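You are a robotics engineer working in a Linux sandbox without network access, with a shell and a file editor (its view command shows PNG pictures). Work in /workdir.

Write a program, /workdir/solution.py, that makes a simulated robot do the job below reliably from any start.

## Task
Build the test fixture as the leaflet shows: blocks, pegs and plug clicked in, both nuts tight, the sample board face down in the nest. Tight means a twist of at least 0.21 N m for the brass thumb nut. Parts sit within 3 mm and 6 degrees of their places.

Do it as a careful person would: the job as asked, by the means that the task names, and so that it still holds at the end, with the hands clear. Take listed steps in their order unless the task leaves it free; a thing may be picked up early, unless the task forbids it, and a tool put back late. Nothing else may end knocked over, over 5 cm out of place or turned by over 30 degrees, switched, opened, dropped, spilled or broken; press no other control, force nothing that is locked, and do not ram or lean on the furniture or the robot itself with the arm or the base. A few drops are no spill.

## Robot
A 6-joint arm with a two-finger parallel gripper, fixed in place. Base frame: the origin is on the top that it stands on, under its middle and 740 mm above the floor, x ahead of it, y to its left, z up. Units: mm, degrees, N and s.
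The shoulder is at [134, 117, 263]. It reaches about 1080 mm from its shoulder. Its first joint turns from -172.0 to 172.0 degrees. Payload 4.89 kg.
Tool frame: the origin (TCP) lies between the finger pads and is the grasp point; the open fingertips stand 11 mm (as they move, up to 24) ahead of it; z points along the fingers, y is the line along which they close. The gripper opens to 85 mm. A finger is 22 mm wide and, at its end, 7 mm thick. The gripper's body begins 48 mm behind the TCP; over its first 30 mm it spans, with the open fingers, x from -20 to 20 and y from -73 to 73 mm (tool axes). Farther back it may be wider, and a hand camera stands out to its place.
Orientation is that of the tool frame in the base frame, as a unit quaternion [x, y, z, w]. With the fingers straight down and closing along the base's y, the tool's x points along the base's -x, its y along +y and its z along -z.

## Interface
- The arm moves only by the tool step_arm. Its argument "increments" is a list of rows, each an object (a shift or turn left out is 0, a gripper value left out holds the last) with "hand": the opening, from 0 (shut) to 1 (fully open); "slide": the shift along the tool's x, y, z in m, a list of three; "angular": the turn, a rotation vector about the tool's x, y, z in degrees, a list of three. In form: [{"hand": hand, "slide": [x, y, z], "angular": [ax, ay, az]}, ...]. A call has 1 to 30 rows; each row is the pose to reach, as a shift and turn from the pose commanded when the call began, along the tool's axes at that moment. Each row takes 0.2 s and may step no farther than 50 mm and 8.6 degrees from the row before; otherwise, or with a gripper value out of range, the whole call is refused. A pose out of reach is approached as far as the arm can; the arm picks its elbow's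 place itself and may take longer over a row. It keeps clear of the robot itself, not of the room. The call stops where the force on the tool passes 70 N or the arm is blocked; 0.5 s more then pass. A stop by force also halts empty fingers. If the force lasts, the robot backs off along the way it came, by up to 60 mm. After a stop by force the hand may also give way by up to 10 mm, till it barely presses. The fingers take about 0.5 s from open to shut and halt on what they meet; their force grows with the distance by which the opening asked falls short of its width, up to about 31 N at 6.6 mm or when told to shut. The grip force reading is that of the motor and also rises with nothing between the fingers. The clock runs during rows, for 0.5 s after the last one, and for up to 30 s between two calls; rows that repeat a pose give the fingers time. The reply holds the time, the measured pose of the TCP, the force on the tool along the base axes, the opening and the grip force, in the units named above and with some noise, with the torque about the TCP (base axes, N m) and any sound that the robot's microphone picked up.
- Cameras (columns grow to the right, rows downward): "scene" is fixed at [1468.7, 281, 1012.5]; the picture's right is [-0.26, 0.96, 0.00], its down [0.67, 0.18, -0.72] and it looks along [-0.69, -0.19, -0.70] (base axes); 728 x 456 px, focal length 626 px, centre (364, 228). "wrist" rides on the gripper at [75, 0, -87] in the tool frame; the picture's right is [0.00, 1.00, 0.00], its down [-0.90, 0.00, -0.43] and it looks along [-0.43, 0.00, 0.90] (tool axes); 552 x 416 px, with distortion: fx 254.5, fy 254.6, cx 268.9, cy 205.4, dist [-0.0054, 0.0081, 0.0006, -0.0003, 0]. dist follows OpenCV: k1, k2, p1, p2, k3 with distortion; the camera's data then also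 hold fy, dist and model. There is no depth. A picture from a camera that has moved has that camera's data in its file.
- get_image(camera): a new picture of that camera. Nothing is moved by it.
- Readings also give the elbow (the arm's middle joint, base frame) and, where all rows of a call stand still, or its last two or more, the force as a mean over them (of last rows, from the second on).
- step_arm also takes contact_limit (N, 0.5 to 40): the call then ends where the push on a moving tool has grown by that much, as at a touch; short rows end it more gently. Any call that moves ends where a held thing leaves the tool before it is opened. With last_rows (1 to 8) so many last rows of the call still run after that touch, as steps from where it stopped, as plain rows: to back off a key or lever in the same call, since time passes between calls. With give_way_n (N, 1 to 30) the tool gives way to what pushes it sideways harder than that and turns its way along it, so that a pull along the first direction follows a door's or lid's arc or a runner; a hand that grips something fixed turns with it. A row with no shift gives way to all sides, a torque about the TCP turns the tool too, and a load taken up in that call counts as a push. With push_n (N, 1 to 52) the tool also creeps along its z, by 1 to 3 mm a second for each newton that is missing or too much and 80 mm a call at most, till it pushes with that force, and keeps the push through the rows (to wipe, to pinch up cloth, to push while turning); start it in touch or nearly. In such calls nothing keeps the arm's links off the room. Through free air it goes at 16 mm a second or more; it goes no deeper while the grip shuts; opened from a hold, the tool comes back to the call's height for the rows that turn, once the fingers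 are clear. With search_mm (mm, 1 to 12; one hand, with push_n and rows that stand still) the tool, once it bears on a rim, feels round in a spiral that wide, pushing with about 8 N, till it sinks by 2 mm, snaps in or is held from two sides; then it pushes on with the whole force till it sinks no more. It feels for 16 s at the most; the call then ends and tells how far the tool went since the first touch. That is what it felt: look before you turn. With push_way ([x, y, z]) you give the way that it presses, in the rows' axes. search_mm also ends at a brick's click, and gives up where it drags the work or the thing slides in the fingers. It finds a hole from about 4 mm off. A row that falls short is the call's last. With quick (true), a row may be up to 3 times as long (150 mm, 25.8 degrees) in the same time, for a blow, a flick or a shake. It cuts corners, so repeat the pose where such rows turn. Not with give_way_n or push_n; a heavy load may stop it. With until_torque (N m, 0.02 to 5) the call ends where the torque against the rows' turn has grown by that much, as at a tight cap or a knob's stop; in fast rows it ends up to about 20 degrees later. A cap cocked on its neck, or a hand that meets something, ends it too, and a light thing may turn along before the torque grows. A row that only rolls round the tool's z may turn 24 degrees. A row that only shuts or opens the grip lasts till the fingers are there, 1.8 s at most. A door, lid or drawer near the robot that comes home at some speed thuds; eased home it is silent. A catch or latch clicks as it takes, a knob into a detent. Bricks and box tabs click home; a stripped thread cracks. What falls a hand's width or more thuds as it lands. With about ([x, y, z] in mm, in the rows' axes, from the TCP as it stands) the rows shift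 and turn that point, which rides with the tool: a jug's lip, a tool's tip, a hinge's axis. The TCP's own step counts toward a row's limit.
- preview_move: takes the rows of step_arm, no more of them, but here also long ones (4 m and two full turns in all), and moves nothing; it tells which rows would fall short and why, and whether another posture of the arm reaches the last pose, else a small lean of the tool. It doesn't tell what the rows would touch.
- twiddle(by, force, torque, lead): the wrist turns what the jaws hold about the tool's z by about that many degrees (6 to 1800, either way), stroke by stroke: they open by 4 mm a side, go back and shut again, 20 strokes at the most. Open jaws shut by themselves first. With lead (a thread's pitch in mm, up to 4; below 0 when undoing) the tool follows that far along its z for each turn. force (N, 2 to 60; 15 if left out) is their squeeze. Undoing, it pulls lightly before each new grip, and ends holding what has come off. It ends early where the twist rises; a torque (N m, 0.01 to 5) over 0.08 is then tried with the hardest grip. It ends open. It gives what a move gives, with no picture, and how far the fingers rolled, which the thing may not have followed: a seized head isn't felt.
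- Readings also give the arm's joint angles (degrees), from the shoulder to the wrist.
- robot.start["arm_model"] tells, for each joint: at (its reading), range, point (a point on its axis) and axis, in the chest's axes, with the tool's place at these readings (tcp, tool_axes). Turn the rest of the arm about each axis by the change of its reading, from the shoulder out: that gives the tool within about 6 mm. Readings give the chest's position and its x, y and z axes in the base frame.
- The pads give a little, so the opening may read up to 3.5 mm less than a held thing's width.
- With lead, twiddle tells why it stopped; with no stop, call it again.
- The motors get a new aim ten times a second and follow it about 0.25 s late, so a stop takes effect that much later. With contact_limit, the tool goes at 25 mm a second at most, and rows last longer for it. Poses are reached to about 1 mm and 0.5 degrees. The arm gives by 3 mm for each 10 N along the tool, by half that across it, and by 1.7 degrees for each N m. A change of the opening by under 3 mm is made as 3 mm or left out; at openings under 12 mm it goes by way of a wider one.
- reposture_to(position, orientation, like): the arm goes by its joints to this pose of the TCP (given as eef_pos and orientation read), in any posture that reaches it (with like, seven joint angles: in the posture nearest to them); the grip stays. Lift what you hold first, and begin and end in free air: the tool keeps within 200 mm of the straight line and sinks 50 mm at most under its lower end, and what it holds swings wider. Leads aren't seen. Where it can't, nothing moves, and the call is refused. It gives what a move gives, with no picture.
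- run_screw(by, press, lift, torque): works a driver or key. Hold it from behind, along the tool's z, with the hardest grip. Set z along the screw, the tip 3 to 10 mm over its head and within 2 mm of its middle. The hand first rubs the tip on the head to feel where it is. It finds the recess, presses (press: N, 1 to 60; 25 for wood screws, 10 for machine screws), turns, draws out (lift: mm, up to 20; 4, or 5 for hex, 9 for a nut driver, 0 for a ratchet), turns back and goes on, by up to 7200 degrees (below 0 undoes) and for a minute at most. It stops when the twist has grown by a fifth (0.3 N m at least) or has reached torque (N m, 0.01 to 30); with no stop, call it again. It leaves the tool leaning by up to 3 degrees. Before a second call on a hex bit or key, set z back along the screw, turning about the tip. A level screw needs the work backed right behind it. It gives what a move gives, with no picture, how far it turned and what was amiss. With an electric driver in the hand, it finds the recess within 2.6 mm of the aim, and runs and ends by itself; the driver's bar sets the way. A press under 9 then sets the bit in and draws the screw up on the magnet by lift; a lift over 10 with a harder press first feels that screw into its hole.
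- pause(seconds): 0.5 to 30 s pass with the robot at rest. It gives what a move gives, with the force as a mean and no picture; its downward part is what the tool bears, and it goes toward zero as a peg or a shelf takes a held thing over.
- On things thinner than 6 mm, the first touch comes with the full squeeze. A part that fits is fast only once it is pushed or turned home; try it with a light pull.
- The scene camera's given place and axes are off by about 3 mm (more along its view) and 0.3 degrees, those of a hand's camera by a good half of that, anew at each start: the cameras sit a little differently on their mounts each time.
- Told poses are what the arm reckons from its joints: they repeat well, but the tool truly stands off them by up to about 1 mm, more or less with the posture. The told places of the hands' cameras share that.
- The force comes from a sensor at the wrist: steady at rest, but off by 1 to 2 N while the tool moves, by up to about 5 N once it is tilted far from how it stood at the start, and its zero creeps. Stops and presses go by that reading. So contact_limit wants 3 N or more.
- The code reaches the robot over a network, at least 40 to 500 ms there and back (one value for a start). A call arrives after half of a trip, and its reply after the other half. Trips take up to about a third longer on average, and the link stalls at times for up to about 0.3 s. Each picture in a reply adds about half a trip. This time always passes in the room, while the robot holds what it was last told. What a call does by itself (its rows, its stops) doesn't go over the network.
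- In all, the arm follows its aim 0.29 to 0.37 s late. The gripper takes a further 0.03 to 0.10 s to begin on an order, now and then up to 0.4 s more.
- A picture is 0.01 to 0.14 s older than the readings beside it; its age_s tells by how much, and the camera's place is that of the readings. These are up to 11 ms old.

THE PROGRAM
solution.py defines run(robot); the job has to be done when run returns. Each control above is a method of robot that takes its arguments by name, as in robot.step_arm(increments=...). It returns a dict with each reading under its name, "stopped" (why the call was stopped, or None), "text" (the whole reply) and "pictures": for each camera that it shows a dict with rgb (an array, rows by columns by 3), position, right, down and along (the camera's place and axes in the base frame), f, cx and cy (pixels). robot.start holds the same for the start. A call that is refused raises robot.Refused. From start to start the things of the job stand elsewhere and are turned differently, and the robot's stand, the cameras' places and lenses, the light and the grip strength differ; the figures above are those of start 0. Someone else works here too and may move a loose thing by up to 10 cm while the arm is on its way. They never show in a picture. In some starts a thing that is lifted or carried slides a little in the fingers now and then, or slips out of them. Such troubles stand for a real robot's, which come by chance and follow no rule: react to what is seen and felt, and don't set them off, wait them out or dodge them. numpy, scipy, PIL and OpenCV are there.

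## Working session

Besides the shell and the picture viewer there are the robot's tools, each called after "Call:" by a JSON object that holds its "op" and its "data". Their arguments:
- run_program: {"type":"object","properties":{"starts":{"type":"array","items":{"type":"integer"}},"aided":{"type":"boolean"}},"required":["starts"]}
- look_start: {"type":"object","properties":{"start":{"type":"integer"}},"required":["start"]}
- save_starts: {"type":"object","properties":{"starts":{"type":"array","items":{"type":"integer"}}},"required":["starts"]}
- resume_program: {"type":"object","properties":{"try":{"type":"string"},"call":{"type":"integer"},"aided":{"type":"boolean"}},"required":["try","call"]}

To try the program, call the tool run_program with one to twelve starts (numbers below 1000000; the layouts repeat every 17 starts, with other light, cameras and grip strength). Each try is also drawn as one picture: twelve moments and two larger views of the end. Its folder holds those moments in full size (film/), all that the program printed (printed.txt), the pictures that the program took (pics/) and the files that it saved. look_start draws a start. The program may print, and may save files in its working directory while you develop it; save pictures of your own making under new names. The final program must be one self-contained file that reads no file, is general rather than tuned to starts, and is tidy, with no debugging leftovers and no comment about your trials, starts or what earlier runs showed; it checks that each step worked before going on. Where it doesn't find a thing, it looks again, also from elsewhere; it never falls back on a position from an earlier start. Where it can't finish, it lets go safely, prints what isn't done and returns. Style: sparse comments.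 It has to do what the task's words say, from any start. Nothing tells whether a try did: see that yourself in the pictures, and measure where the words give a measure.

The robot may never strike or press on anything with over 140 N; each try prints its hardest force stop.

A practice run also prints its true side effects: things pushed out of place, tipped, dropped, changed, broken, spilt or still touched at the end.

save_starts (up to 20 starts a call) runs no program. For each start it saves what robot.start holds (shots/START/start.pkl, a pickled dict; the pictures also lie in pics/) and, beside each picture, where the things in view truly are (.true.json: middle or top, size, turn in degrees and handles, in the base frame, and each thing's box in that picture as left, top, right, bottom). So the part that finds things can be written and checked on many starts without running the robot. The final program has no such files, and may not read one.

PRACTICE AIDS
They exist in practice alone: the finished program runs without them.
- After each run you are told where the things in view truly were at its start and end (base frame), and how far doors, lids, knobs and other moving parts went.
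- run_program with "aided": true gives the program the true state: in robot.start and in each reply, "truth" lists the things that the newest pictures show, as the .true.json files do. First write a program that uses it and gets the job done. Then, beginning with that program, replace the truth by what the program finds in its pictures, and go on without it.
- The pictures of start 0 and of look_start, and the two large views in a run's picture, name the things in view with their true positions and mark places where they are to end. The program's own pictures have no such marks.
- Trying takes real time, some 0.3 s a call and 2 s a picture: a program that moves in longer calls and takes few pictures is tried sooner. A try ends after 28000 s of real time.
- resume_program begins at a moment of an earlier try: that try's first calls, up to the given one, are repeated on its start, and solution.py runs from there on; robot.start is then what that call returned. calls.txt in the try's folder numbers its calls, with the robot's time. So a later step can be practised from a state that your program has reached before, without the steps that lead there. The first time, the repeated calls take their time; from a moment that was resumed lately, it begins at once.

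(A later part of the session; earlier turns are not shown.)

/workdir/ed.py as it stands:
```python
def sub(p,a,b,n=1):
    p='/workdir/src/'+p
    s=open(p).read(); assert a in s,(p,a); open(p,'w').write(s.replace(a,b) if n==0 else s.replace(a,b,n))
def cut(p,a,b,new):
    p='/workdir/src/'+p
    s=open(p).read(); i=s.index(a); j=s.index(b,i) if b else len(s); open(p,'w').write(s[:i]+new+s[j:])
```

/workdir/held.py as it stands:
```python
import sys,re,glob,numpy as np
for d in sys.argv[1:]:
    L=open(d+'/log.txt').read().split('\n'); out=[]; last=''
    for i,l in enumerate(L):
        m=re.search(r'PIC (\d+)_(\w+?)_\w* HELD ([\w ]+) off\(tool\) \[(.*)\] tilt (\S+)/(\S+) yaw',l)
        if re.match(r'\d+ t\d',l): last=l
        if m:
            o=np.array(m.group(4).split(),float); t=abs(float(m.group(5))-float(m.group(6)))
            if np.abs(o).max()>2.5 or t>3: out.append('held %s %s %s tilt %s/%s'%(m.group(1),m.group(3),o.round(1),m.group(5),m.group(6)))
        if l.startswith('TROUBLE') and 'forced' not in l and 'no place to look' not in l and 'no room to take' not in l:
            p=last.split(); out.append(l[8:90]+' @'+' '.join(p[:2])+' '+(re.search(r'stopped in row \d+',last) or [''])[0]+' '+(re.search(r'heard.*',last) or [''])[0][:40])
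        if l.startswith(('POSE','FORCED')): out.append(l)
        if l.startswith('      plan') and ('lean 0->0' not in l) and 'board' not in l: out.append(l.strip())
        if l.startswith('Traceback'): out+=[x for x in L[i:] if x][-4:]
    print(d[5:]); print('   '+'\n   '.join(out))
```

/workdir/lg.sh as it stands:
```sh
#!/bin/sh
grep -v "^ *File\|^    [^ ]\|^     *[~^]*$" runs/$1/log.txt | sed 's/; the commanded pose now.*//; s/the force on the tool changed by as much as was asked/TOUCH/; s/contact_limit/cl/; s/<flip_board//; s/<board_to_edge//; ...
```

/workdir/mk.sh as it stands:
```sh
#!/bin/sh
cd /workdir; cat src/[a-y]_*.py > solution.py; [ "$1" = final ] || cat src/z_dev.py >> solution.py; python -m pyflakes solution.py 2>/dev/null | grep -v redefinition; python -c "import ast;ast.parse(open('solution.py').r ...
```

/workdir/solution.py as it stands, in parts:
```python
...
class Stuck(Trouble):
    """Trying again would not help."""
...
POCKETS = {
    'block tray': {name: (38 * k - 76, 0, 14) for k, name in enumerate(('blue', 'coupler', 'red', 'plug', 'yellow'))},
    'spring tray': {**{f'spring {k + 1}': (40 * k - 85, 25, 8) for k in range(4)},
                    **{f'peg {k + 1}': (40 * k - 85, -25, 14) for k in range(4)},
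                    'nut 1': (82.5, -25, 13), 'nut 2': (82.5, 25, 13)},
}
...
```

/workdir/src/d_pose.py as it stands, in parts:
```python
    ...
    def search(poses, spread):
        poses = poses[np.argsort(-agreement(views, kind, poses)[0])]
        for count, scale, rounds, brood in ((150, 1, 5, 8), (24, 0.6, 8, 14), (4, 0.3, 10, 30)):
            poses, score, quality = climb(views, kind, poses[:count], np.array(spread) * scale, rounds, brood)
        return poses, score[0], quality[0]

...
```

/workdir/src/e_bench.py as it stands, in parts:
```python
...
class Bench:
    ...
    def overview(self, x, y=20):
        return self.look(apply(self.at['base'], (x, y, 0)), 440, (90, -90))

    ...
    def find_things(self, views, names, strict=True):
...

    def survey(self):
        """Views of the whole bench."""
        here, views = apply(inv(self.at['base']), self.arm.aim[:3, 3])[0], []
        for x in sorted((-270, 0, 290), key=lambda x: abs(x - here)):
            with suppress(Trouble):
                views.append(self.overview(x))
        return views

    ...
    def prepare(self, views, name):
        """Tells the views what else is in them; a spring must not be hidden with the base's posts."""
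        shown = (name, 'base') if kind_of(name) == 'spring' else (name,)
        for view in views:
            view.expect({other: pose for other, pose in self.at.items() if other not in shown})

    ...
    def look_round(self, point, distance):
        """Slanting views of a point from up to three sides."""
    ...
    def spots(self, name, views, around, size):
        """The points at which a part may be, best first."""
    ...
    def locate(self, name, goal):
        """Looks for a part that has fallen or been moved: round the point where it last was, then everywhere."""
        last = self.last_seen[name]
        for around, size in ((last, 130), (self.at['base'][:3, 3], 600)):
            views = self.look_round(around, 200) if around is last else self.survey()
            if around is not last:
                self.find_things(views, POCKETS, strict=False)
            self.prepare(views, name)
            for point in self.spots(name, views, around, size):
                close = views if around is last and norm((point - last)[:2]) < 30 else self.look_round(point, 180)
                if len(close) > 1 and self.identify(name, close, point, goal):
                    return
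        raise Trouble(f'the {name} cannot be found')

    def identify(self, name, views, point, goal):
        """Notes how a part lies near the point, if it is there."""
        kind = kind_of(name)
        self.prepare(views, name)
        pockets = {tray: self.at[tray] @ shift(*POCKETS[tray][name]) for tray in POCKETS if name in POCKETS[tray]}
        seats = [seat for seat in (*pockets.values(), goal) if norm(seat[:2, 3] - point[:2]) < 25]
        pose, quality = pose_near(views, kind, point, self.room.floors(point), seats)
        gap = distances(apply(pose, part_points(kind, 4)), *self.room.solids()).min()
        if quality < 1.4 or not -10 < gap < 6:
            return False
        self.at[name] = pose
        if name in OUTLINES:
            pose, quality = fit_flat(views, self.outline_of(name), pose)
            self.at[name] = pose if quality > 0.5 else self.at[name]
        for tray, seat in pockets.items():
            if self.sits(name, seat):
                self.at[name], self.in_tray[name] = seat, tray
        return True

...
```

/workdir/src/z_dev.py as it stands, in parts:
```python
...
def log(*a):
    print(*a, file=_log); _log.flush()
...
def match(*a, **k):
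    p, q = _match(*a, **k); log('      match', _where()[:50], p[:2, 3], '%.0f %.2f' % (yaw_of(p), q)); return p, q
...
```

View /workdir/runs/029_start10/film.png

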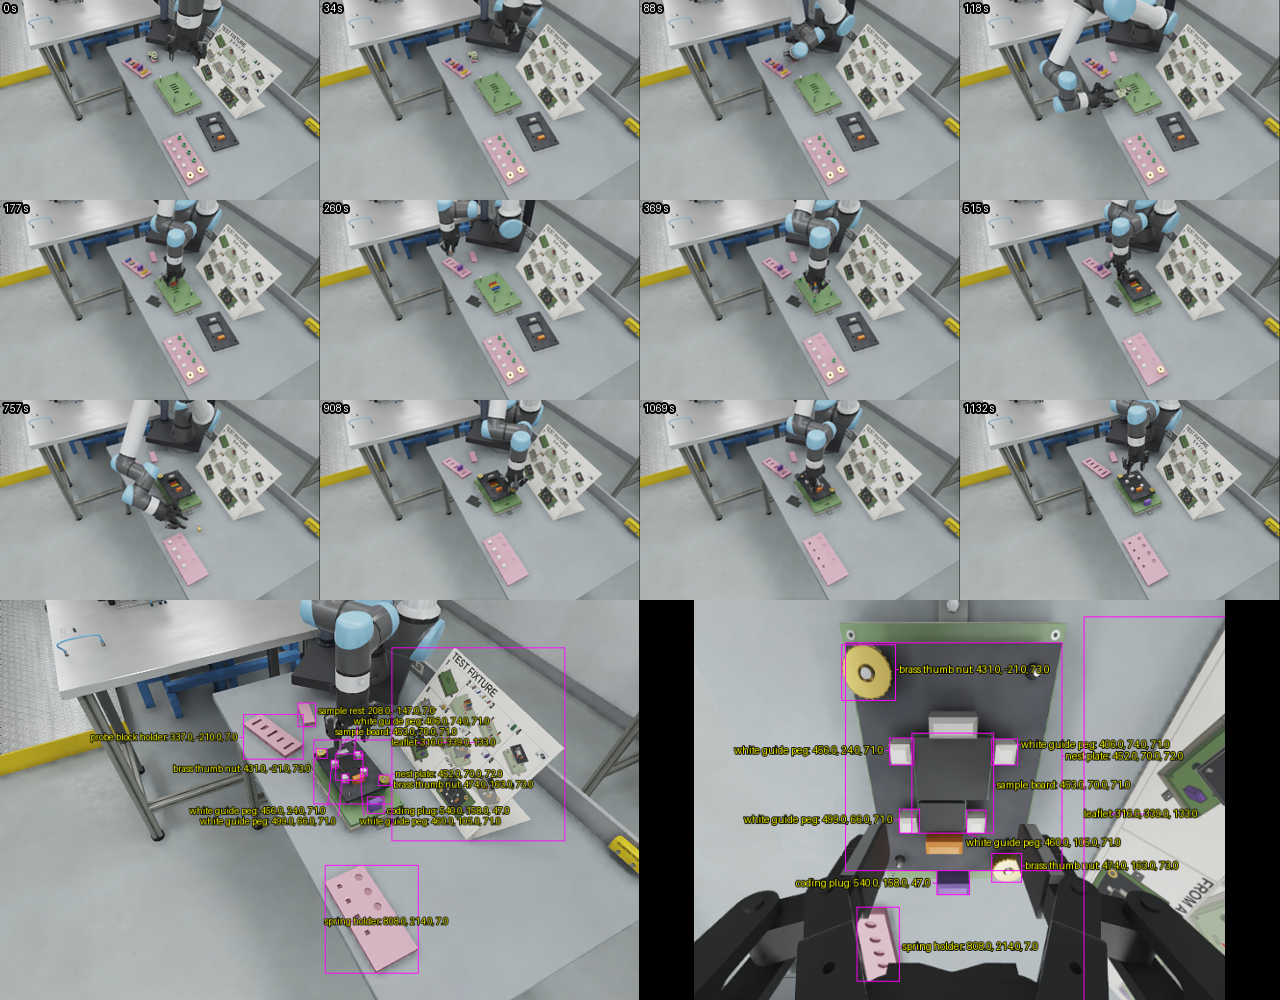

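```bash
cd /workdir && for s in 11 14 15 12; do echo start $s; grep -n "tighten" runs/029_start$s/log.txt | grep -v "set_opening\|grasp" | awk '{for(i=1;i<=NF;i++) if($i=="tq"){gsub(/\]/,"",$(i+3)); printf "%s(%s) ", $(i+3), $4}}'; echo; done; sed -n 1,3p runs/029_start11/printed.txt; ls runs/029_start11 | grep -v "^0" | head -20; cat runs/029_start11/calls.txt | tail -5
```

```text
start 11
-0.03(18) 0.02(21) -0.02(18) 0.01(21) -0.02(18) 0.02(21) -0.01(18) 0.0(21) 0.0(18) -0.02(21) 0.0(18) -0.02(21) -0.01(18) -0.11(21) 0.08(2) 0.06(2) 0.08(2) 0.14(2) 0.15(2) 0.19(2) 0.25(2) 0.28(2) 0.28(2) 0.25(2) 0.23(2) 0.21(2) 0.17(2) 0.13(2) -0.04(2) 0.11(2) 0.25(2) 0.3(2) 0.28(2) 0.21(2) 0.2(2) 0.15(2) 0.11(2) -0.02(2) 0.14(2) 0.23(2) 0.25(2) 0.24(2) 0.2(2) 0.18(2) 0.16(2) 0.12(2) 0.04(2) 0.09(2) 0.26(2) 0.25(2) 0.23(2) -0.02(18) 0.02(21) -0.01(18) 0.02(21) -0.02(18) 0.02(21) -0.01(18) 0.04(21) -0.01(18) 0.02(21) 0.0(18) 0.01(21) -0.02(18) -0.15(21) 0.15(2) 0.18(2) 0.24(2) 0.27(2) 0.27(2) 0.25(2) 0.15(2) 0.16(2) 0.1(2) 0.06(2) 0.03(2) 0.2(2) 0.33(2) 0.22(2) 0.19(2) 0.23(2) 0.17(2) 0.12(2) 0.09(2) 0.08(2) 0.19(2) 0.29(2) 0.27(2) 0.23(2) 0.18(2) 0.17(2) 0.11(2) 0.06(2) 0.09(2) 0.21(2) 0.29(2) 0.22(2) 0.23(2) 0.19(2) 0.18(2) 0.13(2) 0.01(2) 
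start 14
0.0(18) 0.03(21) 0.01(18) 0.05(21) 0.02(18) 0.01(21) 0.01(18) 0.01(21) 0.0(18) 0.0(21) 0.0(18) 0.04(21) -0.01(18) -0.02(21) 0.33(2) 0.26(2) 0.21(2) 0.14(2) 0.17(2) 0.09(2) 0.06(2) 0.14(2) 0.28(2) 0.27(2) 0.25(2) 0.15(2) 0.18(2) 0.13(2) 0.11(2) 0.05(2) 0.16(2) 0.28(2) 0.28(2) 0.22(2) 0.22(2) 0.17(2) 0.14(2) 0.09(2) 0.05(2) 0.17(2) 0.26(2) 0.26(2) 0.26(2) 0.21(2) 0.21(2) 0.11(2) 0.1(2) 0.02(2) 0.2(2) 0.3(2) 0.26(2) 0.01(18) 0.03(21) 0.02(18) 0.06(21) 0.02(18) 0.05(21) 0.01(18) 0.05(21) 0.04(18) 0.01(21) 0.03(18) 0.06(21) 0.02(18) 0.07(21) 0.11(2) 0.1(2) 0.02(2) 0.13(2) 0.14(2) 0.2(2) 0.25(2) 0.27(2) 0.29(2) 0.3(2) 0.27(2) 0.22(2) 0.17(2) 0.17(2) 0.08(2) 0.03(2) 0.24(2) 0.34(2) 0.21(2) 0.23(2) 0.2(2) 0.19(2) 0.13(2) 0.07(2) 0.09(2) 0.25(2) 0.3(2) 0.26(2) 0.23(2) 0.25(2) 0.17(2) 0.13(2) 0.1(2) 0.11(2) 0.26(2) 0.27(2) 0.3(2) 
start 15
0.02(18) 0.05(21) 0.0(18) 0.03(21) 0.0(18) 0.04(21) -0.01(18) 0.02(21) 0.0(18) 0.03(21) 0.0(18) 0.04(21) 0.0(18) 0.01(21) 0.25(2) 0.22(2) 0.22(2) 0.19(2) 0.13(2) 0.12(2) 0.09(2) 0.03(2) 0.08(2) 0.22(2) 0.22(2) 0.18(2) 0.24(2) 0.16(2) 0.13(2) 0.09(2) 0.03(2) 0.12(2) 0.25(2) 0.27(2) 0.23(2) 0.19(2) 0.16(2) 0.11(2) 0.1(2) 0.03(2) 0.15(2) 0.28(2) 0.27(2) 0.22(2) 0.19(2) 0.16(2) 0.13(2) 0.11(2) 0.02(2) 0.15(2) 0.3(2) 0.0(18) 0.03(21) 0.0(18) 0.02(21) 0.01(18) 0.03(21) 0.0(18) 0.02(21) 0.0(18) 0.03(21) 0.0(18) 0.02(21) 0.0(18) -0.04(21) 0.08(2) 0.07(2) 0.1(2) 0.11(2) 0.17(2) 0.18(2) 0.24(2) 0.21(2) 0.15(2) 0.22(2) 0.19(2) 0.17(2) 0.12(2) 0.09(2) 0.03(2) 0.17(2) 0.22(2) 0.23(2) 0.2(2) 0.18(2) 0.17(2) 0.12(2) 0.07(2) 0.0(2) 0.14(2) 0.28(2) 0.24(2) 0.2(2) 0.18(2) 0.13(2) 0.12(2) 0.09(2) 0.0(2) 0.2(2) 0.13(2) 0.22(2) 0.21(2) 
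start 12
0.02(18) 0.03(21) 0.01(18) 0.05(21) 0.0(18) 0.04(21) 0.01(18) 0.05(21) -0.01(18) 0.03(21) 0.01(18) 0.04(21) 0.02(18) -0.26(21) 0.27(2) 0.34(2) 0.4(2) 0.01(18) 0.04(21) 0.0(18) 0.05(21) 0.01(18) 0.05(21) 0.01(18) 0.03(21) 0.0(18) 0.05(21) 0.0(18) 0.04(21) 0.02(18) -0.02(21) 0.35(2) 0.3(2) 0.3(2) 0.24(2) 0.2(2) 0.17(2) 0.13(2) 0.11(2) 0.22(2) 0.36(2) 0.32(2) 0.33(2) 0.26(2) 0.21(2) 0.15(2) 0.11(2) 0.09(2) 0.22(2) 0.4(2) 
The fixture is built.
calls.txt
film
film.png
log.txt
pics
printed.txt
solution.py
419 870.5 s step_arm
420 871.5 s step_arm
421 872.4 s step_arm
422 874.2 s step_arm
423 874.3 s get_image
```

```bash
cd /workdir && python - <<'E'
import glob,re,numpy as np
for d in sorted(glob.glob('runs/02[3-9]_*')):
    L=[l for l in open(d+'/log.txt') if 'tighten' in l and re.match(r'\d+ t',l)]
    segs=[];cur=[];g=[]
    for l in L:
        p=l.split()
        m=re.search(r'tq \[(.*?)\] o (\S+) g (\S+)',l)
        if p[2].startswith('tighten') and p[3]=='2':
            cur.append(float(m.group(1).split(',')[2])); g.append(float(m.group(3)))
        elif p[3]=='18' and len(cur)>0 and not p[2].startswith(('grasp','set_op')):
            segs.append(cur);cur=[]
    if cur: segs.append(cur)
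    print(d[5:], 'grip %.1f'%np.median(g) if g else '', [(len(s),sorted(s)[-3:]) for s in segs])
E
```

```text
023_start0 grip 30.7 [(14, [0.36, 0.42, 0.45])]
023_start1 grip 33.7 [(17, [0.36, 0.4, 0.42])]
023_start3  []
023_start4  []
024_start13  []
024_start16  []
024_start6  []
024_start7  []
024_start8  []
025_start0  []
025_start1 grip 31.2 [(74, [0.36, 0.37, 0.37])]
026_start0 grip 29.9 [(74, [0.37, 0.38, 0.38])]
026_start1  []
026_start3 grip 41.8 [(11, [0.31, 0.39, 0.45])]
026_start5 grip 25.7 [(75, [0.3, 0.3, 0.31])]
027_start2 grip 27.8 [(74, [0.29, 0.3, 0.32])]
027_start4 grip 25.5 [(43, [0.29, 0.32, 0.39])]
027_start6 grip 30.8 [(60, [0.35, 0.35, 0.4])]
027_start7 grip 40.3 [(40, [0.4, 0.46, 0.47])]
027_start8 grip 32.5 [(48, [0.37, 0.39, 0.44])]
027_start9 grip 38.0 [(11, [0.35, 0.42, 0.56])]
028_start0 grip 29.2 [(4, [0.21, 0.36, 0.39]), (37, [0.35, 0.37, 0.38])]
028_start1 grip 32.1 [(37, [0.32, 0.33, 0.34]), (37, [0.32, 0.33, 0.34])]
028_start3 grip 37.8 [(9, [0.32, 0.35, 0.4]), (4, [0.27, 0.31, 0.5])]
028_start5 grip 26.4 [(37, [0.29, 0.3, 0.32]), (37, [0.29, 0.31, 0.33])]
029_start10 grip 31.9 [(29, [0.31, 0.34, 0.36]), (6, [0.22, 0.3, 0.36])]
029_start11 grip 25.3 [(37, [0.28, 0.28, 0.3]), (37, [0.29, 0.29, 0.33])]
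029_start12 grip 29.0 [(3, [0.27, 0.34, 0.4]), (19, [0.35, 0.36, 0.4])]
029_start13 grip 40.8 [(13, [0.34, 0.34, 0.41]), (3, [0.29, 0.31, 0.49])]
029_start14 grip 24.6 [(37, [0.28, 0.3, 0.33]), (37, [0.3, 0.3, 0.34])]
029_start15 grip 21.7 [(37, [0.27, 0.28, 0.3]), (37, [0.24, 0.24, 0.28])]
029_start16 grip 36.7 [(13, [0.38, 0.39, 0.48]), (3, [0.3, 0.38, 0.45])]
```

```bash
cd /workdir && ./lg.sh 028_start5 210 | awk '/PIC 010/{f=1} f{print; n++} n>48{exit}'
```

```text
42 PIC 010_look_ 
43 t118 travel<look<look_round<locate 28  [227.6,-95.2,120.4] F [1.4,0.4,-0.3] tq [-0.1,0.2,0.07] o 0.0 g 16.8 
44 t123 travel<look<look_round<locate 17  [246.6,-93.1,126.5] F [0.6,0.2,-0.6] tq [-0.06,0.12,-0.01] o 0.0 g 16.5 
45 PIC 011_look_ 
      match spots<locate [232.56 -96.51] 40 0.74
      match spots<locate [226.56 -96.51] 40 0.57
      match spots<locate [ 235.56 -108.51] 40 0.57
      match spots<locate [ 265.56 -105.51] 50 0.36
      match spots<locate [331.56  26.49] 130 0.51
      match spots<locate [ 130.56 -195.51] -130 0.47
      match spots<locate [214.56 -39.51] -50 0.52
POSE board 3 q1.83 [234. -96.  19.] tilt 0 err [-0.1  1.2  0.2] true tilt 0 13s
      fit fit_flat<identify<locate [-0.23 -0.16  0.2 ] 0.71
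      plan board 286 w56 cost 10.0 lean 50->50 goal tilt 0  0.4s
46 t144 travel<fetch 28  [259.2,-75.8,78.4] F [1.0,-0.2,-0.1] tq [0.04,0.12,-0.09] o 67.5 g 0.0 
47 t146 travel<fetch 6  [262.2,-71.5,69.7] F [1.2,-0.4,-0.4] tq [0.04,0.16,-0.14] o 68.0 g 0.1 
48 PIC 012_fetch_ 
      fit fit_flat<confirm<fetch [ 0.27  0.4  -0.12] 0.80
      climb confirm<fetch board q2.15 [ 0.1 -0.   0.   0.   0.  -0.3]
49 t147 take<fetch 2  [240.2,-90.0,46.1] F [1.8,0.1,-0.1] tq [0.03,0.2,-0.11] o 67.5 g 0.0 
50 t150 settle<take<fetch 4 {'cl': 8} [221.6,-106.3,24.7] F [1.8,-0.1,-0.6] tq [0.02,0.25,-0.14] o 67.5 g 0.0 
51 t152 grasp<take<fetch 3  [221.7,-106.2,24.8] F [2.0,-0.1,-0.1] tq [0.02,0.26,-0.16] o 56.1 g 25.8 
52 t155 fetch 9  [221.1,-106.0,94.4] F [1.5,0.1,-1.3] tq [-0.04,0.25,-0.12] o 56.1 g 25.3 
53 t160 travel<carry<set_down 19  [509.9,14.8,75.1] F [-0.7,-0.7,-0.1] tq [0.22,-0.05,0.15] o 56.1 g 25.8 
54 PIC 013_set_down_board HELD board off(tool) [ 0.7  -0.1   0.18] tilt 0/0 yaw 45.0/135
55 t162 set_down 4 {'cl': 6} [510.1,15.0,55.1] F [-0.6,-0.6,-0.4] tq [0.17,-0.04,0.15] o 56.1 g 25.6 
56 t164 set_down 10 {'cl': 4} [510.5,14.5,45.8] F [0.2,-0.5,0.3] tq [0.17,-0.04,0.13] o 56.1 g 25.9 stopped in row 8: TOUCH
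57 t165 so<let_go<set_down 1  [510.5,14.5,45.8] F [-0.4,-0.6,0.0] tq [0.19,-0.03,0.12] o 66.0 g 0.1 
58 t167 back_off<let_go<set_down 6  [471.8,52.1,91.0] F [-0.2,-0.8,-0.4] tq [0.18,-0.05,0.1] o 66.0 g 0.1 
59 t174 travel 28  [536.4,2.7,138.3] F [1.8,0.9,-0.5] tq [-0.17,0.29,0.08] o 68.9 g 0.1 
60 t180 travel 22  [554.8,-32.1,48.8] F [5.1,-0.2,0.2] tq [-0.2,0.25,0.5] o 68.9 g 0.1 
61 PIC 014_flip_board_ 
      fit fit_flat<confirm [ 1.56 -6.09 -0.02] 0.26
      climb confirm board q-0.82 [-0.2 -4.6  0.   0.   0.  -0.4]
TROUBLE Lost ('the board is not at the edge',) flip_board
62 t182 back_off<recover 6  [588.3,-66.9,61.4] F [5.0,0.1,-0.9] tq [-0.12,0.35,0.47] o 68.9 g 0.1 
63 t190 travel<look<look_round<locate 28  [522.7,9.5,145.6] F [2.3,0.2,-0.6] tq [-0.09,0.32,0.11] o 0.0 g 22.0 
64 t191 travel<look<look_round<locate 5  [510.9,18.2,153.3] F [2.1,0.4,-0.2] tq [-0.12,0.26,0.1] o 0.0 g 21.7 
65 PIC 015_look_ 
66 t197 travel<look<look_round<locate 21  [488.1,24.4,153.4] F [0.0,-0.1,0.0] tq [0.05,0.02,0.04] o 0.0 g 21.9 
67 PIC 016_look_ 
68 t203 travel<look<look_round<locate 24  [505.2,41.9,153.4] F [-0.2,-0.2,0.1] tq [0.08,-0.04,0.02] o 0.0 g 22.0 
69 PIC 017_look_ 
      match spots<locate [445.03  94.18] 140 0.45
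      match spots<locate [448.03  67.18] -110 0.28
      match spots<locate [442.03  91.18] 150 0.66
      match spots<locate [457.03 109.18] 130 0.35
      match spots<locate [412.03  82.18] -160 0.09
      match spots<locate [373.03 157.18] -100 0.10
```

```bash
cd /workdir && python - <<'E'
from ed import *
sub('e_bench.py','''    def survey(self):
        """Views of the whole bench."""''','''    def survey(self, row=20):
        """Views of the whole bench."""''')
sub('e_bench.py',"views.append(self.overview(x))\n        return views","views.append(self.overview(x, row))\n        return views")
cut('e_bench.py',"        last = self.last_seen[name]\n        for around, size in","    def identify",'''        last = self.last_seen[name]
        for size, row in ((130, None), (600, 20), (200, None), (600, -90), (600, 110)):
            around = last if row is None else self.at['base'][:3, 3]
            views = self.look_round(around, size + 70) if row is None else self.survey(row)
            if row is not None:
                self.find_things(views, POCKETS, strict=False)
            self.prepare(views, name)
            for point in self.spots(name, views, around, size):
                close = views if size < 150 and norm((point - last)[:2]) < 30 else self.look_round(point, 180)
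                if len(close) > 1 and self.identify(name, close, point, goal):
                    return
        raise Stuck(f'the {name} cannot be found')

''')
E
./mk.sh; echo "MOVE = 0.25" >> solution.py
```

```text
(no output)
```

Call:
{"op": "run_program", "data": {"starts": [17,18,19,20,21,25], "aided": true}}

```text
start 17: the program ran to its end; ended at 1225 s after 505 calls; force stops 0; side effects: none; picture: runs/030_start17/film.png
truly, at the start (base frame, mm): nest plate middle [645.0, 337.0, 16.0], turned 25.0 degrees; green spring middle [683.0, 158.0, 19.0], turned 41.0 degrees; green spring middle [713.0, 184.0, 19.0], turned 41.0 degrees; green spring middle [743.0, 210.0, 19.0], turned 41.0 degrees; green spring middle [774.0, 236.0, 19.0], turned 41.0 degrees; sample board middle [284.0, -3.0, 19.0], turned -61.0 degrees; red probe block middle [318.0, -185.0, 23.0], turned 43.0 degrees; yellow probe block middle [374.0, -134.0, 23.0], turned 43.0 degrees; blue probe block middle [262.0, -236.0, 23.0], turned 43.0 degrees; coil coupler middle [290.0, -211.0, 19.0], turned 43.0 degrees; brass thumb nut middle [842.0, 229.0, 21.0], turned 41.0 degrees; brass thumb nut middle [810.0, 267.0, 21.0], turned 41.0 degrees; white guide peg middle [715.0, 120.0, 18.0], turned 41.0 degrees; white guide peg middle [745.0, 146.0, 18.0], turned 41.0 degrees; white guide peg middle [776.0, 172.0, 18.0], turned 41.0 degrees; white guide peg middle [806.0, 198.0, 18.0], turned 41.0 degrees
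truly, at the end (base frame, mm): nest plate middle [452.0, 70.0, 72.0], turned 45.0 degrees; green spring middle [545.0, 91.0, 45.0], turned 51.0 degrees; green spring middle [474.0, 162.0, 45.0], turned 45.0 degrees; sample board middle [452.0, 71.0, 71.0], turned 134.0 degrees; brass thumb nut middle [431.0, -21.0, 73.0], turned 19.0 degrees; brass thumb nut middle [474.0, 163.0, 73.0], turned -10.0 degrees; white guide peg middle [406.0, 75.0, 71.0], turned -46.0 degrees; white guide peg middle [456.0, 24.0, 71.0], turned 135.0 degrees; white guide peg middle [460.0, 105.0, 71.0], turned 45.0 degrees; white guide peg middle [499.0, 66.0, 71.0], turned 45.0 degrees; coding plug middle [540.0, 158.0, 47.0], turned 45.0 degrees; sample rest middle [284.0, -3.0, 7.0], turned 29.0 degrees; probe block holder middle [317.0, -185.0, 7.0], turned 44.0 degrees; leaflet middle [306.0, 357.0, 133.0], turned 39.0 degrees; spring holder middle [763.0, 194.0, 7.0], turned 41.0 degrees
The fixture is built.

start 18: the program ran to its end; ended at 941 s after 406 calls; force stops 0; side effects: none; picture: runs/030_start18/film.png
truly, at the start (base frame, mm): nest plate middle [285.0, -157.0, 16.0], turned 87.0 degrees; green spring middle [441.0, -330.0, 19.0], turned 92.0 degrees; green spring middle [440.0, -290.0, 19.0], turned 92.0 degrees; green spring middle [439.0, -250.0, 19.0], turned 92.0 degrees; green spring middle [438.0, -210.0, 19.0], turned 92.0 degrees; sample board middle [261.0, -733.0, 19.0], turned 4.0 degrees; red probe block middle [390.0, -760.0, 23.0], turned 113.0 degrees; yellow probe block middle [360.0, -690.0, 23.0], turned 113.0 degrees; blue probe block middle [420.0, -830.0, 23.0], turned 113.0 degrees; coil coupler middle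 [405.0, -795.0, 19.0], turned 113.0 degrees; brass thumb nut middle [486.0, -162.0, 21.0], turned 92.0 degrees; brass thumb nut middle [436.0, -163.0, 21.0], turned 92.0 degrees; white guide peg middle [491.0, -329.0, 18.0], turned 92.0 degrees; white guide peg middle [490.0, -289.0, 18.0], turned 92.0 degrees; white guide peg middle [489.0, -249.0, 18.0], turned 92.0 degrees; white guide peg middle [488.0, -209.0, 18.0], turned 92.0 degrees
truly, at the end (base frame, mm): nest plate middle [320.0, -481.0, 72.0], turned 90.0 degrees; green spring middle [370.0, -401.0, 45.0], turned 89.0 degrees; sample board middle [320.0, -481.0, 71.0], turned 180.0 degrees; blue probe block middle [320.0, -475.0, 43.0], turned 90.0 degrees; brass thumb nut middle [370.0, -560.0, 73.0], turned 62.0 degrees; brass thumb nut middle [270.0, -400.0, 73.0], turned 68.0 degrees; white guide peg middle [284.0, -510.0, 71.0], turned 0.0 degrees; white guide peg middle [355.0, -511.0, 71.0], turned -90.0 degrees; white guide peg middle [301.0, -451.0, 71.0], turned 0.0 degrees; white guide peg middle [356.0, -451.0, 71.0], turned 0.0 degrees; coding plug middle [320.0, -356.0, 47.0], turned 90.0 degrees; leaflet middle [86.0, -538.0, 133.0], turned 97.0 degrees; sample rest middle [261.0, -733.0, 7.0], turned 94.0 degrees; spring holder middle [464.0, -244.0, 7.0], turned 92.0 degrees; probe block holder middle [390.0, -760.0, 7.0], turned 113.0 degrees
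The fixture is built.

start 19: the program ran to its end; ended at 1239 s after 518 calls; force stops 0; side effects: none; picture: runs/030_start19/film.png
truly, at the start (base frame, mm): nest plate middle [622.0, 418.0, 16.0], turned 53.0 degrees; green spring middle [710.0, 179.0, 19.0], turned 63.0 degrees; green spring middle [728.0, 215.0, 19.0], turned 63.0 degrees; green spring middle [746.0, 251.0, 19.0], turned 63.0 degrees; green spring middle [764.0, 286.0, 19.0], turned 63.0 degrees; sample board middle [205.0, -106.0, 19.0], turned -22.0 degrees; red probe block middle [302.0, -199.0, 23.0], turned 64.0 degrees; yellow probe block middle [335.0, -131.0, 23.0], turned 64.0 degrees; blue probe block middle [269.0, -268.0, 23.0], turned 64.0 degrees; coil coupler middle [286.0, -234.0, 19.0], turned 64.0 degrees; brass thumb nut middle [830.0, 306.0, 21.0], turned 63.0 degrees; brass thumb nut middle [785.0, 328.0, 21.0], turned 63.0 degrees; white guide peg middle [754.0, 157.0, 18.0], turned 63.0 degrees; white guide peg middle [772.0, 192.0, 18.0], turned 63.0 degrees; white guide peg middle [790.0, 228.0, 18.0], turned 63.0 degrees; white guide peg middle [808.0, 264.0, 18.0], turned 63.0 degrees
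truly, at the end (base frame, mm): nest plate middle [453.0, 70.0, 72.0], turned 45.0 degrees; green spring middle [361.0, 50.0, 45.0], turned 43.0 degrees; green spring middle [544.0, 92.0, 45.0], turned 44.0 degrees; green spring middle [474.0, 163.0, 45.0], turned 44.0 degrees; sample board middle [453.0, 70.0, 71.0], turned 135.0 degrees; yellow probe block middle [444.0, 62.0, 43.0], turned 45.0 degrees; brass thumb nut middle [431.0, -21.0, 73.0], turned 17.0 degrees; brass thumb nut middle [474.0, 163.0, 73.0], turned 18.0 degrees; white guide peg middle [406.0, 74.0, 71.0], turned -45.0 degrees; white guide peg middle [457.0, 24.0, 71.0], turned -135.0 degrees; white guide peg middle [461.0, 104.0, 71.0], turned 135.0 degrees; white guide peg middle [499.0, 66.0, 71.0], turned 135.0 degrees; coding plug middle [540.0, 159.0, 47.0], turned 45.0 degrees; leaflet middle [296.0, 323.0, 133.0], turned 62.0 degrees
The fixture is built.

start 20: the program ran to its end; ended at 945 s after 378 calls; force stops 0; side effects: none; picture: runs/030_start20/film.png
truly, at the start (base frame, mm): nest plate middle [621.0, 417.0, 16.0], turned 65.0 degrees; green spring middle [715.0, 164.0, 19.0], turned 61.0 degrees; green spring middle [734.0, 199.0, 19.0], turned 61.0 degrees; green spring middle [754.0, 234.0, 19.0], turned 61.0 degrees; green spring middle [773.0, 269.0, 19.0], turned 61.0 degrees; sample board middle [271.0, -117.0, 19.0], turned -23.0 degrees; red probe block middle [363.0, -210.0, 23.0], turned 46.0 degrees; yellow probe block middle [416.0, -156.0, 23.0], turned 46.0 degrees; blue probe block middle [310.0, -265.0, 23.0], turned 46.0 degrees; coil coupler middle [337.0, -238.0, 19.0], turned 46.0 degrees; brass thumb nut middle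 [840.0, 285.0, 21.0], turned 61.0 degrees; brass thumb nut middle [796.0, 310.0, 21.0], turned 61.0 degrees; white guide peg middle [758.0, 140.0, 18.0], turned 61.0 degrees; white guide peg middle [778.0, 175.0, 18.0], turned 61.0 degrees; white guide peg middle [797.0, 210.0, 18.0], turned 61.0 degrees; white guide peg middle [817.0, 244.0, 18.0], turned 61.0 degrees
truly, at the end (base frame, mm): nest plate middle [452.0, 70.0, 72.0], turned 45.0 degrees; green spring middle [361.0, 49.0, 45.0], turned 40.0 degrees; green spring middle [474.0, 162.0, 45.0], turned 44.0 degrees; sample board middle [453.0, 70.0, 71.0], turned 135.0 degrees; brass thumb nut middle [431.0, -21.0, 73.0], turned 22.0 degrees; brass thumb nut middle [474.0, 163.0, 73.0], turned 20.0 degrees; white guide peg middle [406.0, 74.0, 71.0], turned 45.0 degrees; white guide peg middle [457.0, 23.0, 71.0], turned -135.0 degrees; white guide peg middle [460.0, 105.0, 71.0], turned -45.0 degrees; white guide peg middle [499.0, 66.0, 71.0], turned 45.0 degrees; coding plug middle [540.0, 158.0, 47.0], turned 45.0 degrees; leaflet middle [285.0, 317.0, 133.0], turned 46.0 degrees
The fixture is built.

start 21: the program ran to its end; ended at 1252 s after 521 calls; force stops 0; side effects: none; picture: runs/030_start21/film.png
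truly, at the start (base frame, mm): nest plate middle [668.0, 387.0, 16.0], turned 20.0 degrees; green spring middle [734.0, 172.0, 19.0], turned 46.0 degrees; green spring middle [761.0, 201.0, 19.0], turned 46.0 degrees; green spring middle [789.0, 230.0, 19.0], turned 46.0 degrees; green spring middle [817.0, 259.0, 19.0], turned 46.0 degrees; sample board middle [253.0, -132.0, 19.0], turned -77.0 degrees; red probe block middle [353.0, -232.0, 23.0], turned 34.0 degrees; yellow probe block middle [416.0, -190.0, 23.0], turned 34.0 degrees; blue probe block middle [290.0, -275.0, 23.0], turned 34.0 degrees; coil coupler middle [322.0, -254.0, 19.0], turned 34.0 degrees; brass thumb nut middle [885.0, 258.0, 21.0], turned 46.0 degrees; brass thumb nut middle [849.0, 293.0, 21.0], turned 46.0 degrees; white guide peg middle [770.0, 137.0, 18.0], turned 46.0 degrees; white guide peg middle [798.0, 166.0, 18.0], turned 46.0 degrees; white guide peg middle [825.0, 195.0, 18.0], turned 46.0 degrees; white guide peg middle [853.0, 224.0, 18.0], turned 46.0 degrees
truly, at the end (base frame, mm): nest plate middle [452.0, 70.0, 72.0], turned 45.0 degrees; green spring middle [360.0, 50.0, 45.0], turned 45.0 degrees; green spring middle [473.0, 163.0, 45.0], turned 15.0 degrees; sample board middle [452.0, 71.0, 71.0], turned 135.0 degrees; brass thumb nut middle [431.0, -21.0, 73.0], turned -44.0 degrees; brass thumb nut middle [474.0, 163.0, 73.0], turned 21.0 degrees; white guide peg middle [406.0, 74.0, 71.0], turned 45.0 degrees; white guide peg middle [456.0, 24.0, 71.0], turned -135.0 degrees; white guide peg middle [460.0, 105.0, 71.0], turned 135.0 degrees; white guide peg middle [499.0, 66.0, 71.0], turned -45.0 degrees; coding plug middle [540.0, 159.0, 47.0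], turned 45.0 degrees; leaflet middle [283.0, 327.0, 133.0], turned 53.0 degrees
The fixture is built.

start 25: the program ran to its end; ended at 1041 s after 464 calls; force stops 0; side effects: none; picture: runs/030_start25/film.png
truly, at the start (base frame, mm): nest plate middle [259.0, -206.0, 16.0], turned 99.0 degrees; green spring middle [425.0, -308.0, 19.0], turned 94.0 degrees; green spring middle [423.0, -268.0, 19.0], turned 94.0 degrees; green spring middle [420.0, -229.0, 19.0], turned 94.0 degrees; green spring middle [417.0, -189.0, 19.0], turned 94.0 degrees; sample board middle [157.0, -648.0, 19.0], turned -7.0 degrees; red probe block middle [367.0, -779.0, 23.0], turned 90.0 degrees; yellow probe block middle [367.0, -703.0, 23.0], turned 90.0 degrees; blue probe block middle [367.0, -855.0, 23.0], turned 90.0 degrees; coil coupler middle [367.0, -817.0, 19.0], turned 90.0 degrees; brass thumb nut middle [463.0, -138.0, 21.0], turned 94.0 degrees; brass thumb nut middle [414.0, -142.0, 21.0], turned 94.0 degrees; white guide peg middle [475.0, -305.0, 18.0], turned 94.0 degrees; white guide peg middle [473.0, -265.0, 18.0], turned 94.0 degrees; white guide peg middle [470.0, -225.0, 18.0], turned 94.0 degrees; white guide peg middle [467.0, -185.0, 18.0], turned 94.0 degrees
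truly, at the end (base frame, mm): nest plate middle [320.0, -481.0, 72.0], turned 90.0 degrees; sample board middle [321.0, -480.0, 71.0], turned -180.0 degrees; brass thumb nut middle [370.0, -560.0, 73.0], turned 67.0 degrees; brass thumb nut middle [270.0, -400.0, 73.0], turned 66.0 degrees; white guide peg middle [285.0, -511.0, 71.0], turned 90.0 degrees; white guide peg middle [356.0, -511.0, 71.0], turned -90.0 degrees; white guide peg middle [302.0, -451.0, 71.0], turned 0.0 degrees; white guide peg middle [356.0, -451.0, 71.0], turned 90.0 degrees; coding plug middle [320.0, -356.0, 47.0], turned 90.0 degrees; sample rest middle [157.0, -648.0, 7.0], turned 83.0 degrees; leaflet middle [4.0, -494.0, 133.0], turned 88.0 degrees; spring holder middle [444.0, -222.0, 7.0], turned 94.0 degrees; probe block holder middle [367.0, -779.0, 7.0], turned 90.0 degrees
The fixture is built.
```

```bash
cd /workdir && python held.py runs/030_* | grep -v "FORCED nothing"
```

```text
030_start17
   FORCED MOVE block tray yellow 33
   Lost ('the yellow was not gripped',) take<fetch<click_in @64 t170  
   POSE yellow 3 q1.94 [ 372. -133.   17.] tilt 180 err [-0.1 -1.3 -6. ] true tilt 0 19s
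   held 021 yellow [ 1.1 -0.4 -6.4] tilt 0/180
   POSE yellow 3 q2.58 [ 481. -101.   17.] tilt 0 err [-0.  -0.8  0. ] true tilt 0 19s
   FORCED MOVE block tray blue 17
   plan blue 98 w44 cost 17.5 lean 16->16 goal tilt 0  0.2s
   FORCED MOVE spring tray spring 2 87
   FORCED MOVE spring tray spring 4 74
   FORCED MOVE spring tray nut 1 29
   FORCED MOVE spring tray peg 2 87
030_start18
   FORCED MOVE spring tray spring 2 20
   FORCED MOVE plate plate 32
   FORCED MOVE spring tray peg 3 33
030_start19
   held 009 board [-0.3 -0.2  2.6] tilt 4/0
   FORCED MOVE block tray red 82
   FORCED MOVE block tray yellow 57
   FORCED MOVE block tray coupler 78
   FORCED MOVE spring tray peg 2 34
   FORCED MOVE spring tray peg 4 77
   Lost ('it left the fingers',) travel<carry<click_in @452 t1071 stopped in row 6 
   POSE peg 3 q2.10 [786. 228.  25.] tilt 0 err [0.6 0.8 0. ] true tilt 0 9s
030_start20
   FORCED MOVE board board 25
   FORCED MOVE block tray yellow 46
030_start21
   FORCED MOVE board board 82
   Lost ('the board does not stay in one place',) fetch<flip_board @32 t98  
   POSE board 3 q1.79 [ 252. -132.   19.] tilt 0 err [-1.4  0.5  0.2] true tilt 0 27s
   FORCED MOVE block tray red 65
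   FORCED MOVE block tray blue 85
   FORCED MOVE spring tray spring 2 25
   Lost ('it left the fingers',) fetch<thread_on @197 t515 stopped in row 9 
   POSE spring 3 q2.14 [806. 235.  20.] tilt 90 err [-0.3  0.   0.5] true tilt 90 6s
   plan spring 3 203 w15 cost 1.0 lean 40->50 goal tilt 0  2.5s
   held 054 spring 3 [-0.2 -0.5  0.5] tilt 179/0
   POSE spring 3 q2.75 [669.  90.  11.] tilt 0 err [-0.3 -0.1  0. ] true tilt 180 4s
   held 059 spring 3 [0.2 0.3 0.1] tilt 180/0
   FORCED MOVE plate plate 28
   FORCED MOVE spring tray peg 4 83
   FORCED MOVE block tray plug 47
030_start25
   FORCED MOVE block tray red 94
   FORCED MOVE spring tray spring 1 48
   FORCED MOVE spring tray spring 4 44
   FORCED MOVE spring tray peg 4 40
   FORCED MOVE board board 69
   Lost ('the board is not where it was',) fetch<lay_in_nest @431 t942  
   POSE board 3 q2.56 [ 463. -455.    5.] tilt 175 err [-0.7  0.4  0.1] true tilt 174 20s
```

```bash
cd /workdir && ./lg.sh 030_start17 170 | awk '/FORCED MOVE block tray yellow/{f=1} f{print; n++} n>16{exit}'; ./lg.sh 030_start21 170 | awk '/FORCED MOVE board/{f=1} f{print; n++} n>30{exit}'; grep -h "climb confirm" runs/029_*/log.txt runs/027_*/log.txt | awk '{k=$3; q=$4; if(q !~ /^q/) q=$5; sub(/q/,"",q); a[k]=a[k]" "q} END{for(k in a) print k, a[k]}' | python -c "
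import sys,numpy as np
for l in sys.stdin:
    p=l.split(); v=np.array(p[1:],float); print(p[0],len(v),np.sort(v)[:6],np.median(v))"
```

```text
FORCED MOVE block tray yellow 33
      plan yellow 98 w44 cost 1.5 lean 0->0 goal tilt 0  0.6s
59 t162 travel<fetch<click_in 9  [402.2,-113.0,107.7] F [-0.1,0.0,0.0] tq [0.01,0.01,0.01] o 56.0 g 0.1 
60 PIC 013_fetch_ 
      fit fit_flat<confirm<fetch<click_in [-0.94  1.03  1.1 ] 0.63
      climb confirm<fetch<click_in yellow q-0.11 [-2.5  2.4  0.   0.   0.   0.6]
61 t164 take<fetch 2  [399.8,-110.4,69.3] F [-0.3,-0.2,0.2] tq [0.03,-0.04,0.03] o 53.2 g 0.1 
62 t167 settle<take<fetch 4 {'cl': 8} [399.9,-110.4,38.1] F [-0.4,-0.2,0.0] tq [0.02,-0.06,0.02] o 53.2 g 0.1 
63 t168 grasp<take<fetch<click_in 3  [399.9,-110.4,38.1] F [-0.5,-0.2,-0.1] tq [0.03,-0.07,0.02] o 0.0 g 18.1 
64 t170 so<take<fetch<click_in 1  [399.9,-110.5,37.4] F [-0.2,-0.4,0.1] tq [0.06,-0.01,0.02] o 54.4 g 0.1 
TROUBLE Lost ('the yellow was not gripped',) take<fetch<click_in
65 t172 back_off<recover 6  [400.0,-110.8,87.7] F [-0.3,-0.1,-0.8] tq [0.01,-0.03,0.0] o 54.4 g 0.0 
TROUBLE Trouble ('no place to look from',) look<look_round<locate
TROUBLE Trouble ('no place to look from',) look<look_round<locate
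66 t179 travel<look<look_round<locate 27  [403.0,-98.2,136.7] F [-0.2,0.9,0.2] tq [-0.08,-0.01,0.06] o 0.0 g 18.4 
67 PIC 014_look_ 
TROUBLE Trouble ('no place to look from',) look<look_round<locate
FORCED MOVE board board 82
      plan board 286 w56 cost 6.0 lean 30->30 goal tilt 0  0.5s
24 t79 travel<fetch 15  [227.4,-199.5,88.6] F [0.4,-1.7,1.0] tq [0.26,0.0,-0.12] o 68.4 g 0.2 
25 PIC 008_fetch_ 
      fit fit_flat<confirm<fetch [-0.94  4.85 -3.64] 0.11
      climb confirm<fetch board q-1.04 [-12.8   2.8   0.    0.    0.    1.8]
      plan board 286 w52 cost 8.0 lean 15->15 goal tilt 0  0.2s
26 t85 travel<fetch 16  [198.5,-251.7,102.5] F [-0.3,0.4,-0.1] tq [-0.05,-0.05,-0.02] o 63.6 g 0.0 
27 PIC 009_fetch_ 
      fit fit_flat<confirm<fetch [ 3.07 -3.17  6.66] 0.12
      climb confirm<fetch board q-0.72 [ 3.1 12.6  0.   0.   0.   5. ]
      plan board 286 w52 cost 11.0 lean 30->30 goal tilt 0  0.6s
28 t88 travel<fetch 6  [209.2,-258.7,93.3] F [-1.0,1.0,-0.2] tq [-0.12,-0.14,-0.04] o 63.6 g 0.2 
29 PIC 010_fetch_ 
      fit fit_flat<confirm<fetch [ -4.88  11.52 -10.51] 0.18
      climb confirm<fetch board q-0.63 [-3.  10.4  0.   0.   0.  -5.7]
      plan board 286 w56 cost 21.0 lean 40->40 goal tilt 0  1.8s
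30 t95 travel<fetch 15  [232.5,-170.2,83.7] F [-0.2,-2.0,0.9] tq [0.26,-0.07,-0.18] o 68.4 g 0.1 
31 PIC 011_fetch_ 
      fit fit_flat<confirm<fetch [-1.17 -0.3  -1.  ] 0.09
      climb confirm<fetch board q-0.52 [-6.9 10.7  0.   0.   0.   0.5]
      plan board 286 w56 cost 24.0 lean 40->40 goal tilt 0  1.8s
32 t98 travel<fetch 4  [233.5,-158.5,83.5] F [-0.4,-2.1,0.3] tq [0.26,-0.04,-0.17] o 68.4 g 0.0 
33 PIC 012_fetch_ 
      fit fit_flat<confirm<fetch [-0.48 -2.57 -2.17] 0.09
      climb confirm<fetch board q-0.51 [0.  4.6 0.  0.  0.  0.6]
TROUBLE Lost ('the board does not stay in one place',) fetch
34 t101 back_off<recover 6  [264.4,-147.8,122.5] F [-0.1,-1.5,0.2] tq [0.18,0.01,-0.15] o 68.4 g 0.1 
35 t105 travel<look<look_round<locate 15  [191.3,-180.4,133.0] F [-1.1,-0.6,0.4] tq [0.06,-0.16,-0.08] o 0.0 g 24.9 
36 PIC 013_look_ 
TROUBLE Trouble ('no place to look from',) look<look_round<locate
nut 18 [1.52 2.41 2.58 2.79 2.8  2.81] 2.8899999999999997
board 35 [1.62 1.62 1.69 1.74 1.76 1.77] 2.23
coupler 7 [1.96 2.04 2.19 2.2  2.21 2.21] 2.2
red 7 [2.39 2.42 2.43 2.49 2.52 2.61] 2.49
plate 15 [-0.28  2.56  2.56  2.6   2.63  2.63] 2.67
yellow 7 [2.47 2.5  2.51 2.66 2.69 2.7 ] 2.66
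peg 28 [2.22 2.23 2.25 2.28 2.28 2.3 ] 2.43
spring 56 [1.39 1.42 1.43 1.51 1.53 1.56] 2.24
plug 7 [2.62 2.65 2.67 2.75 2.75 2.84] 2.75
blue 7 [2.07 2.1  2.25 2.34 2.36 2.45] 2.34
```

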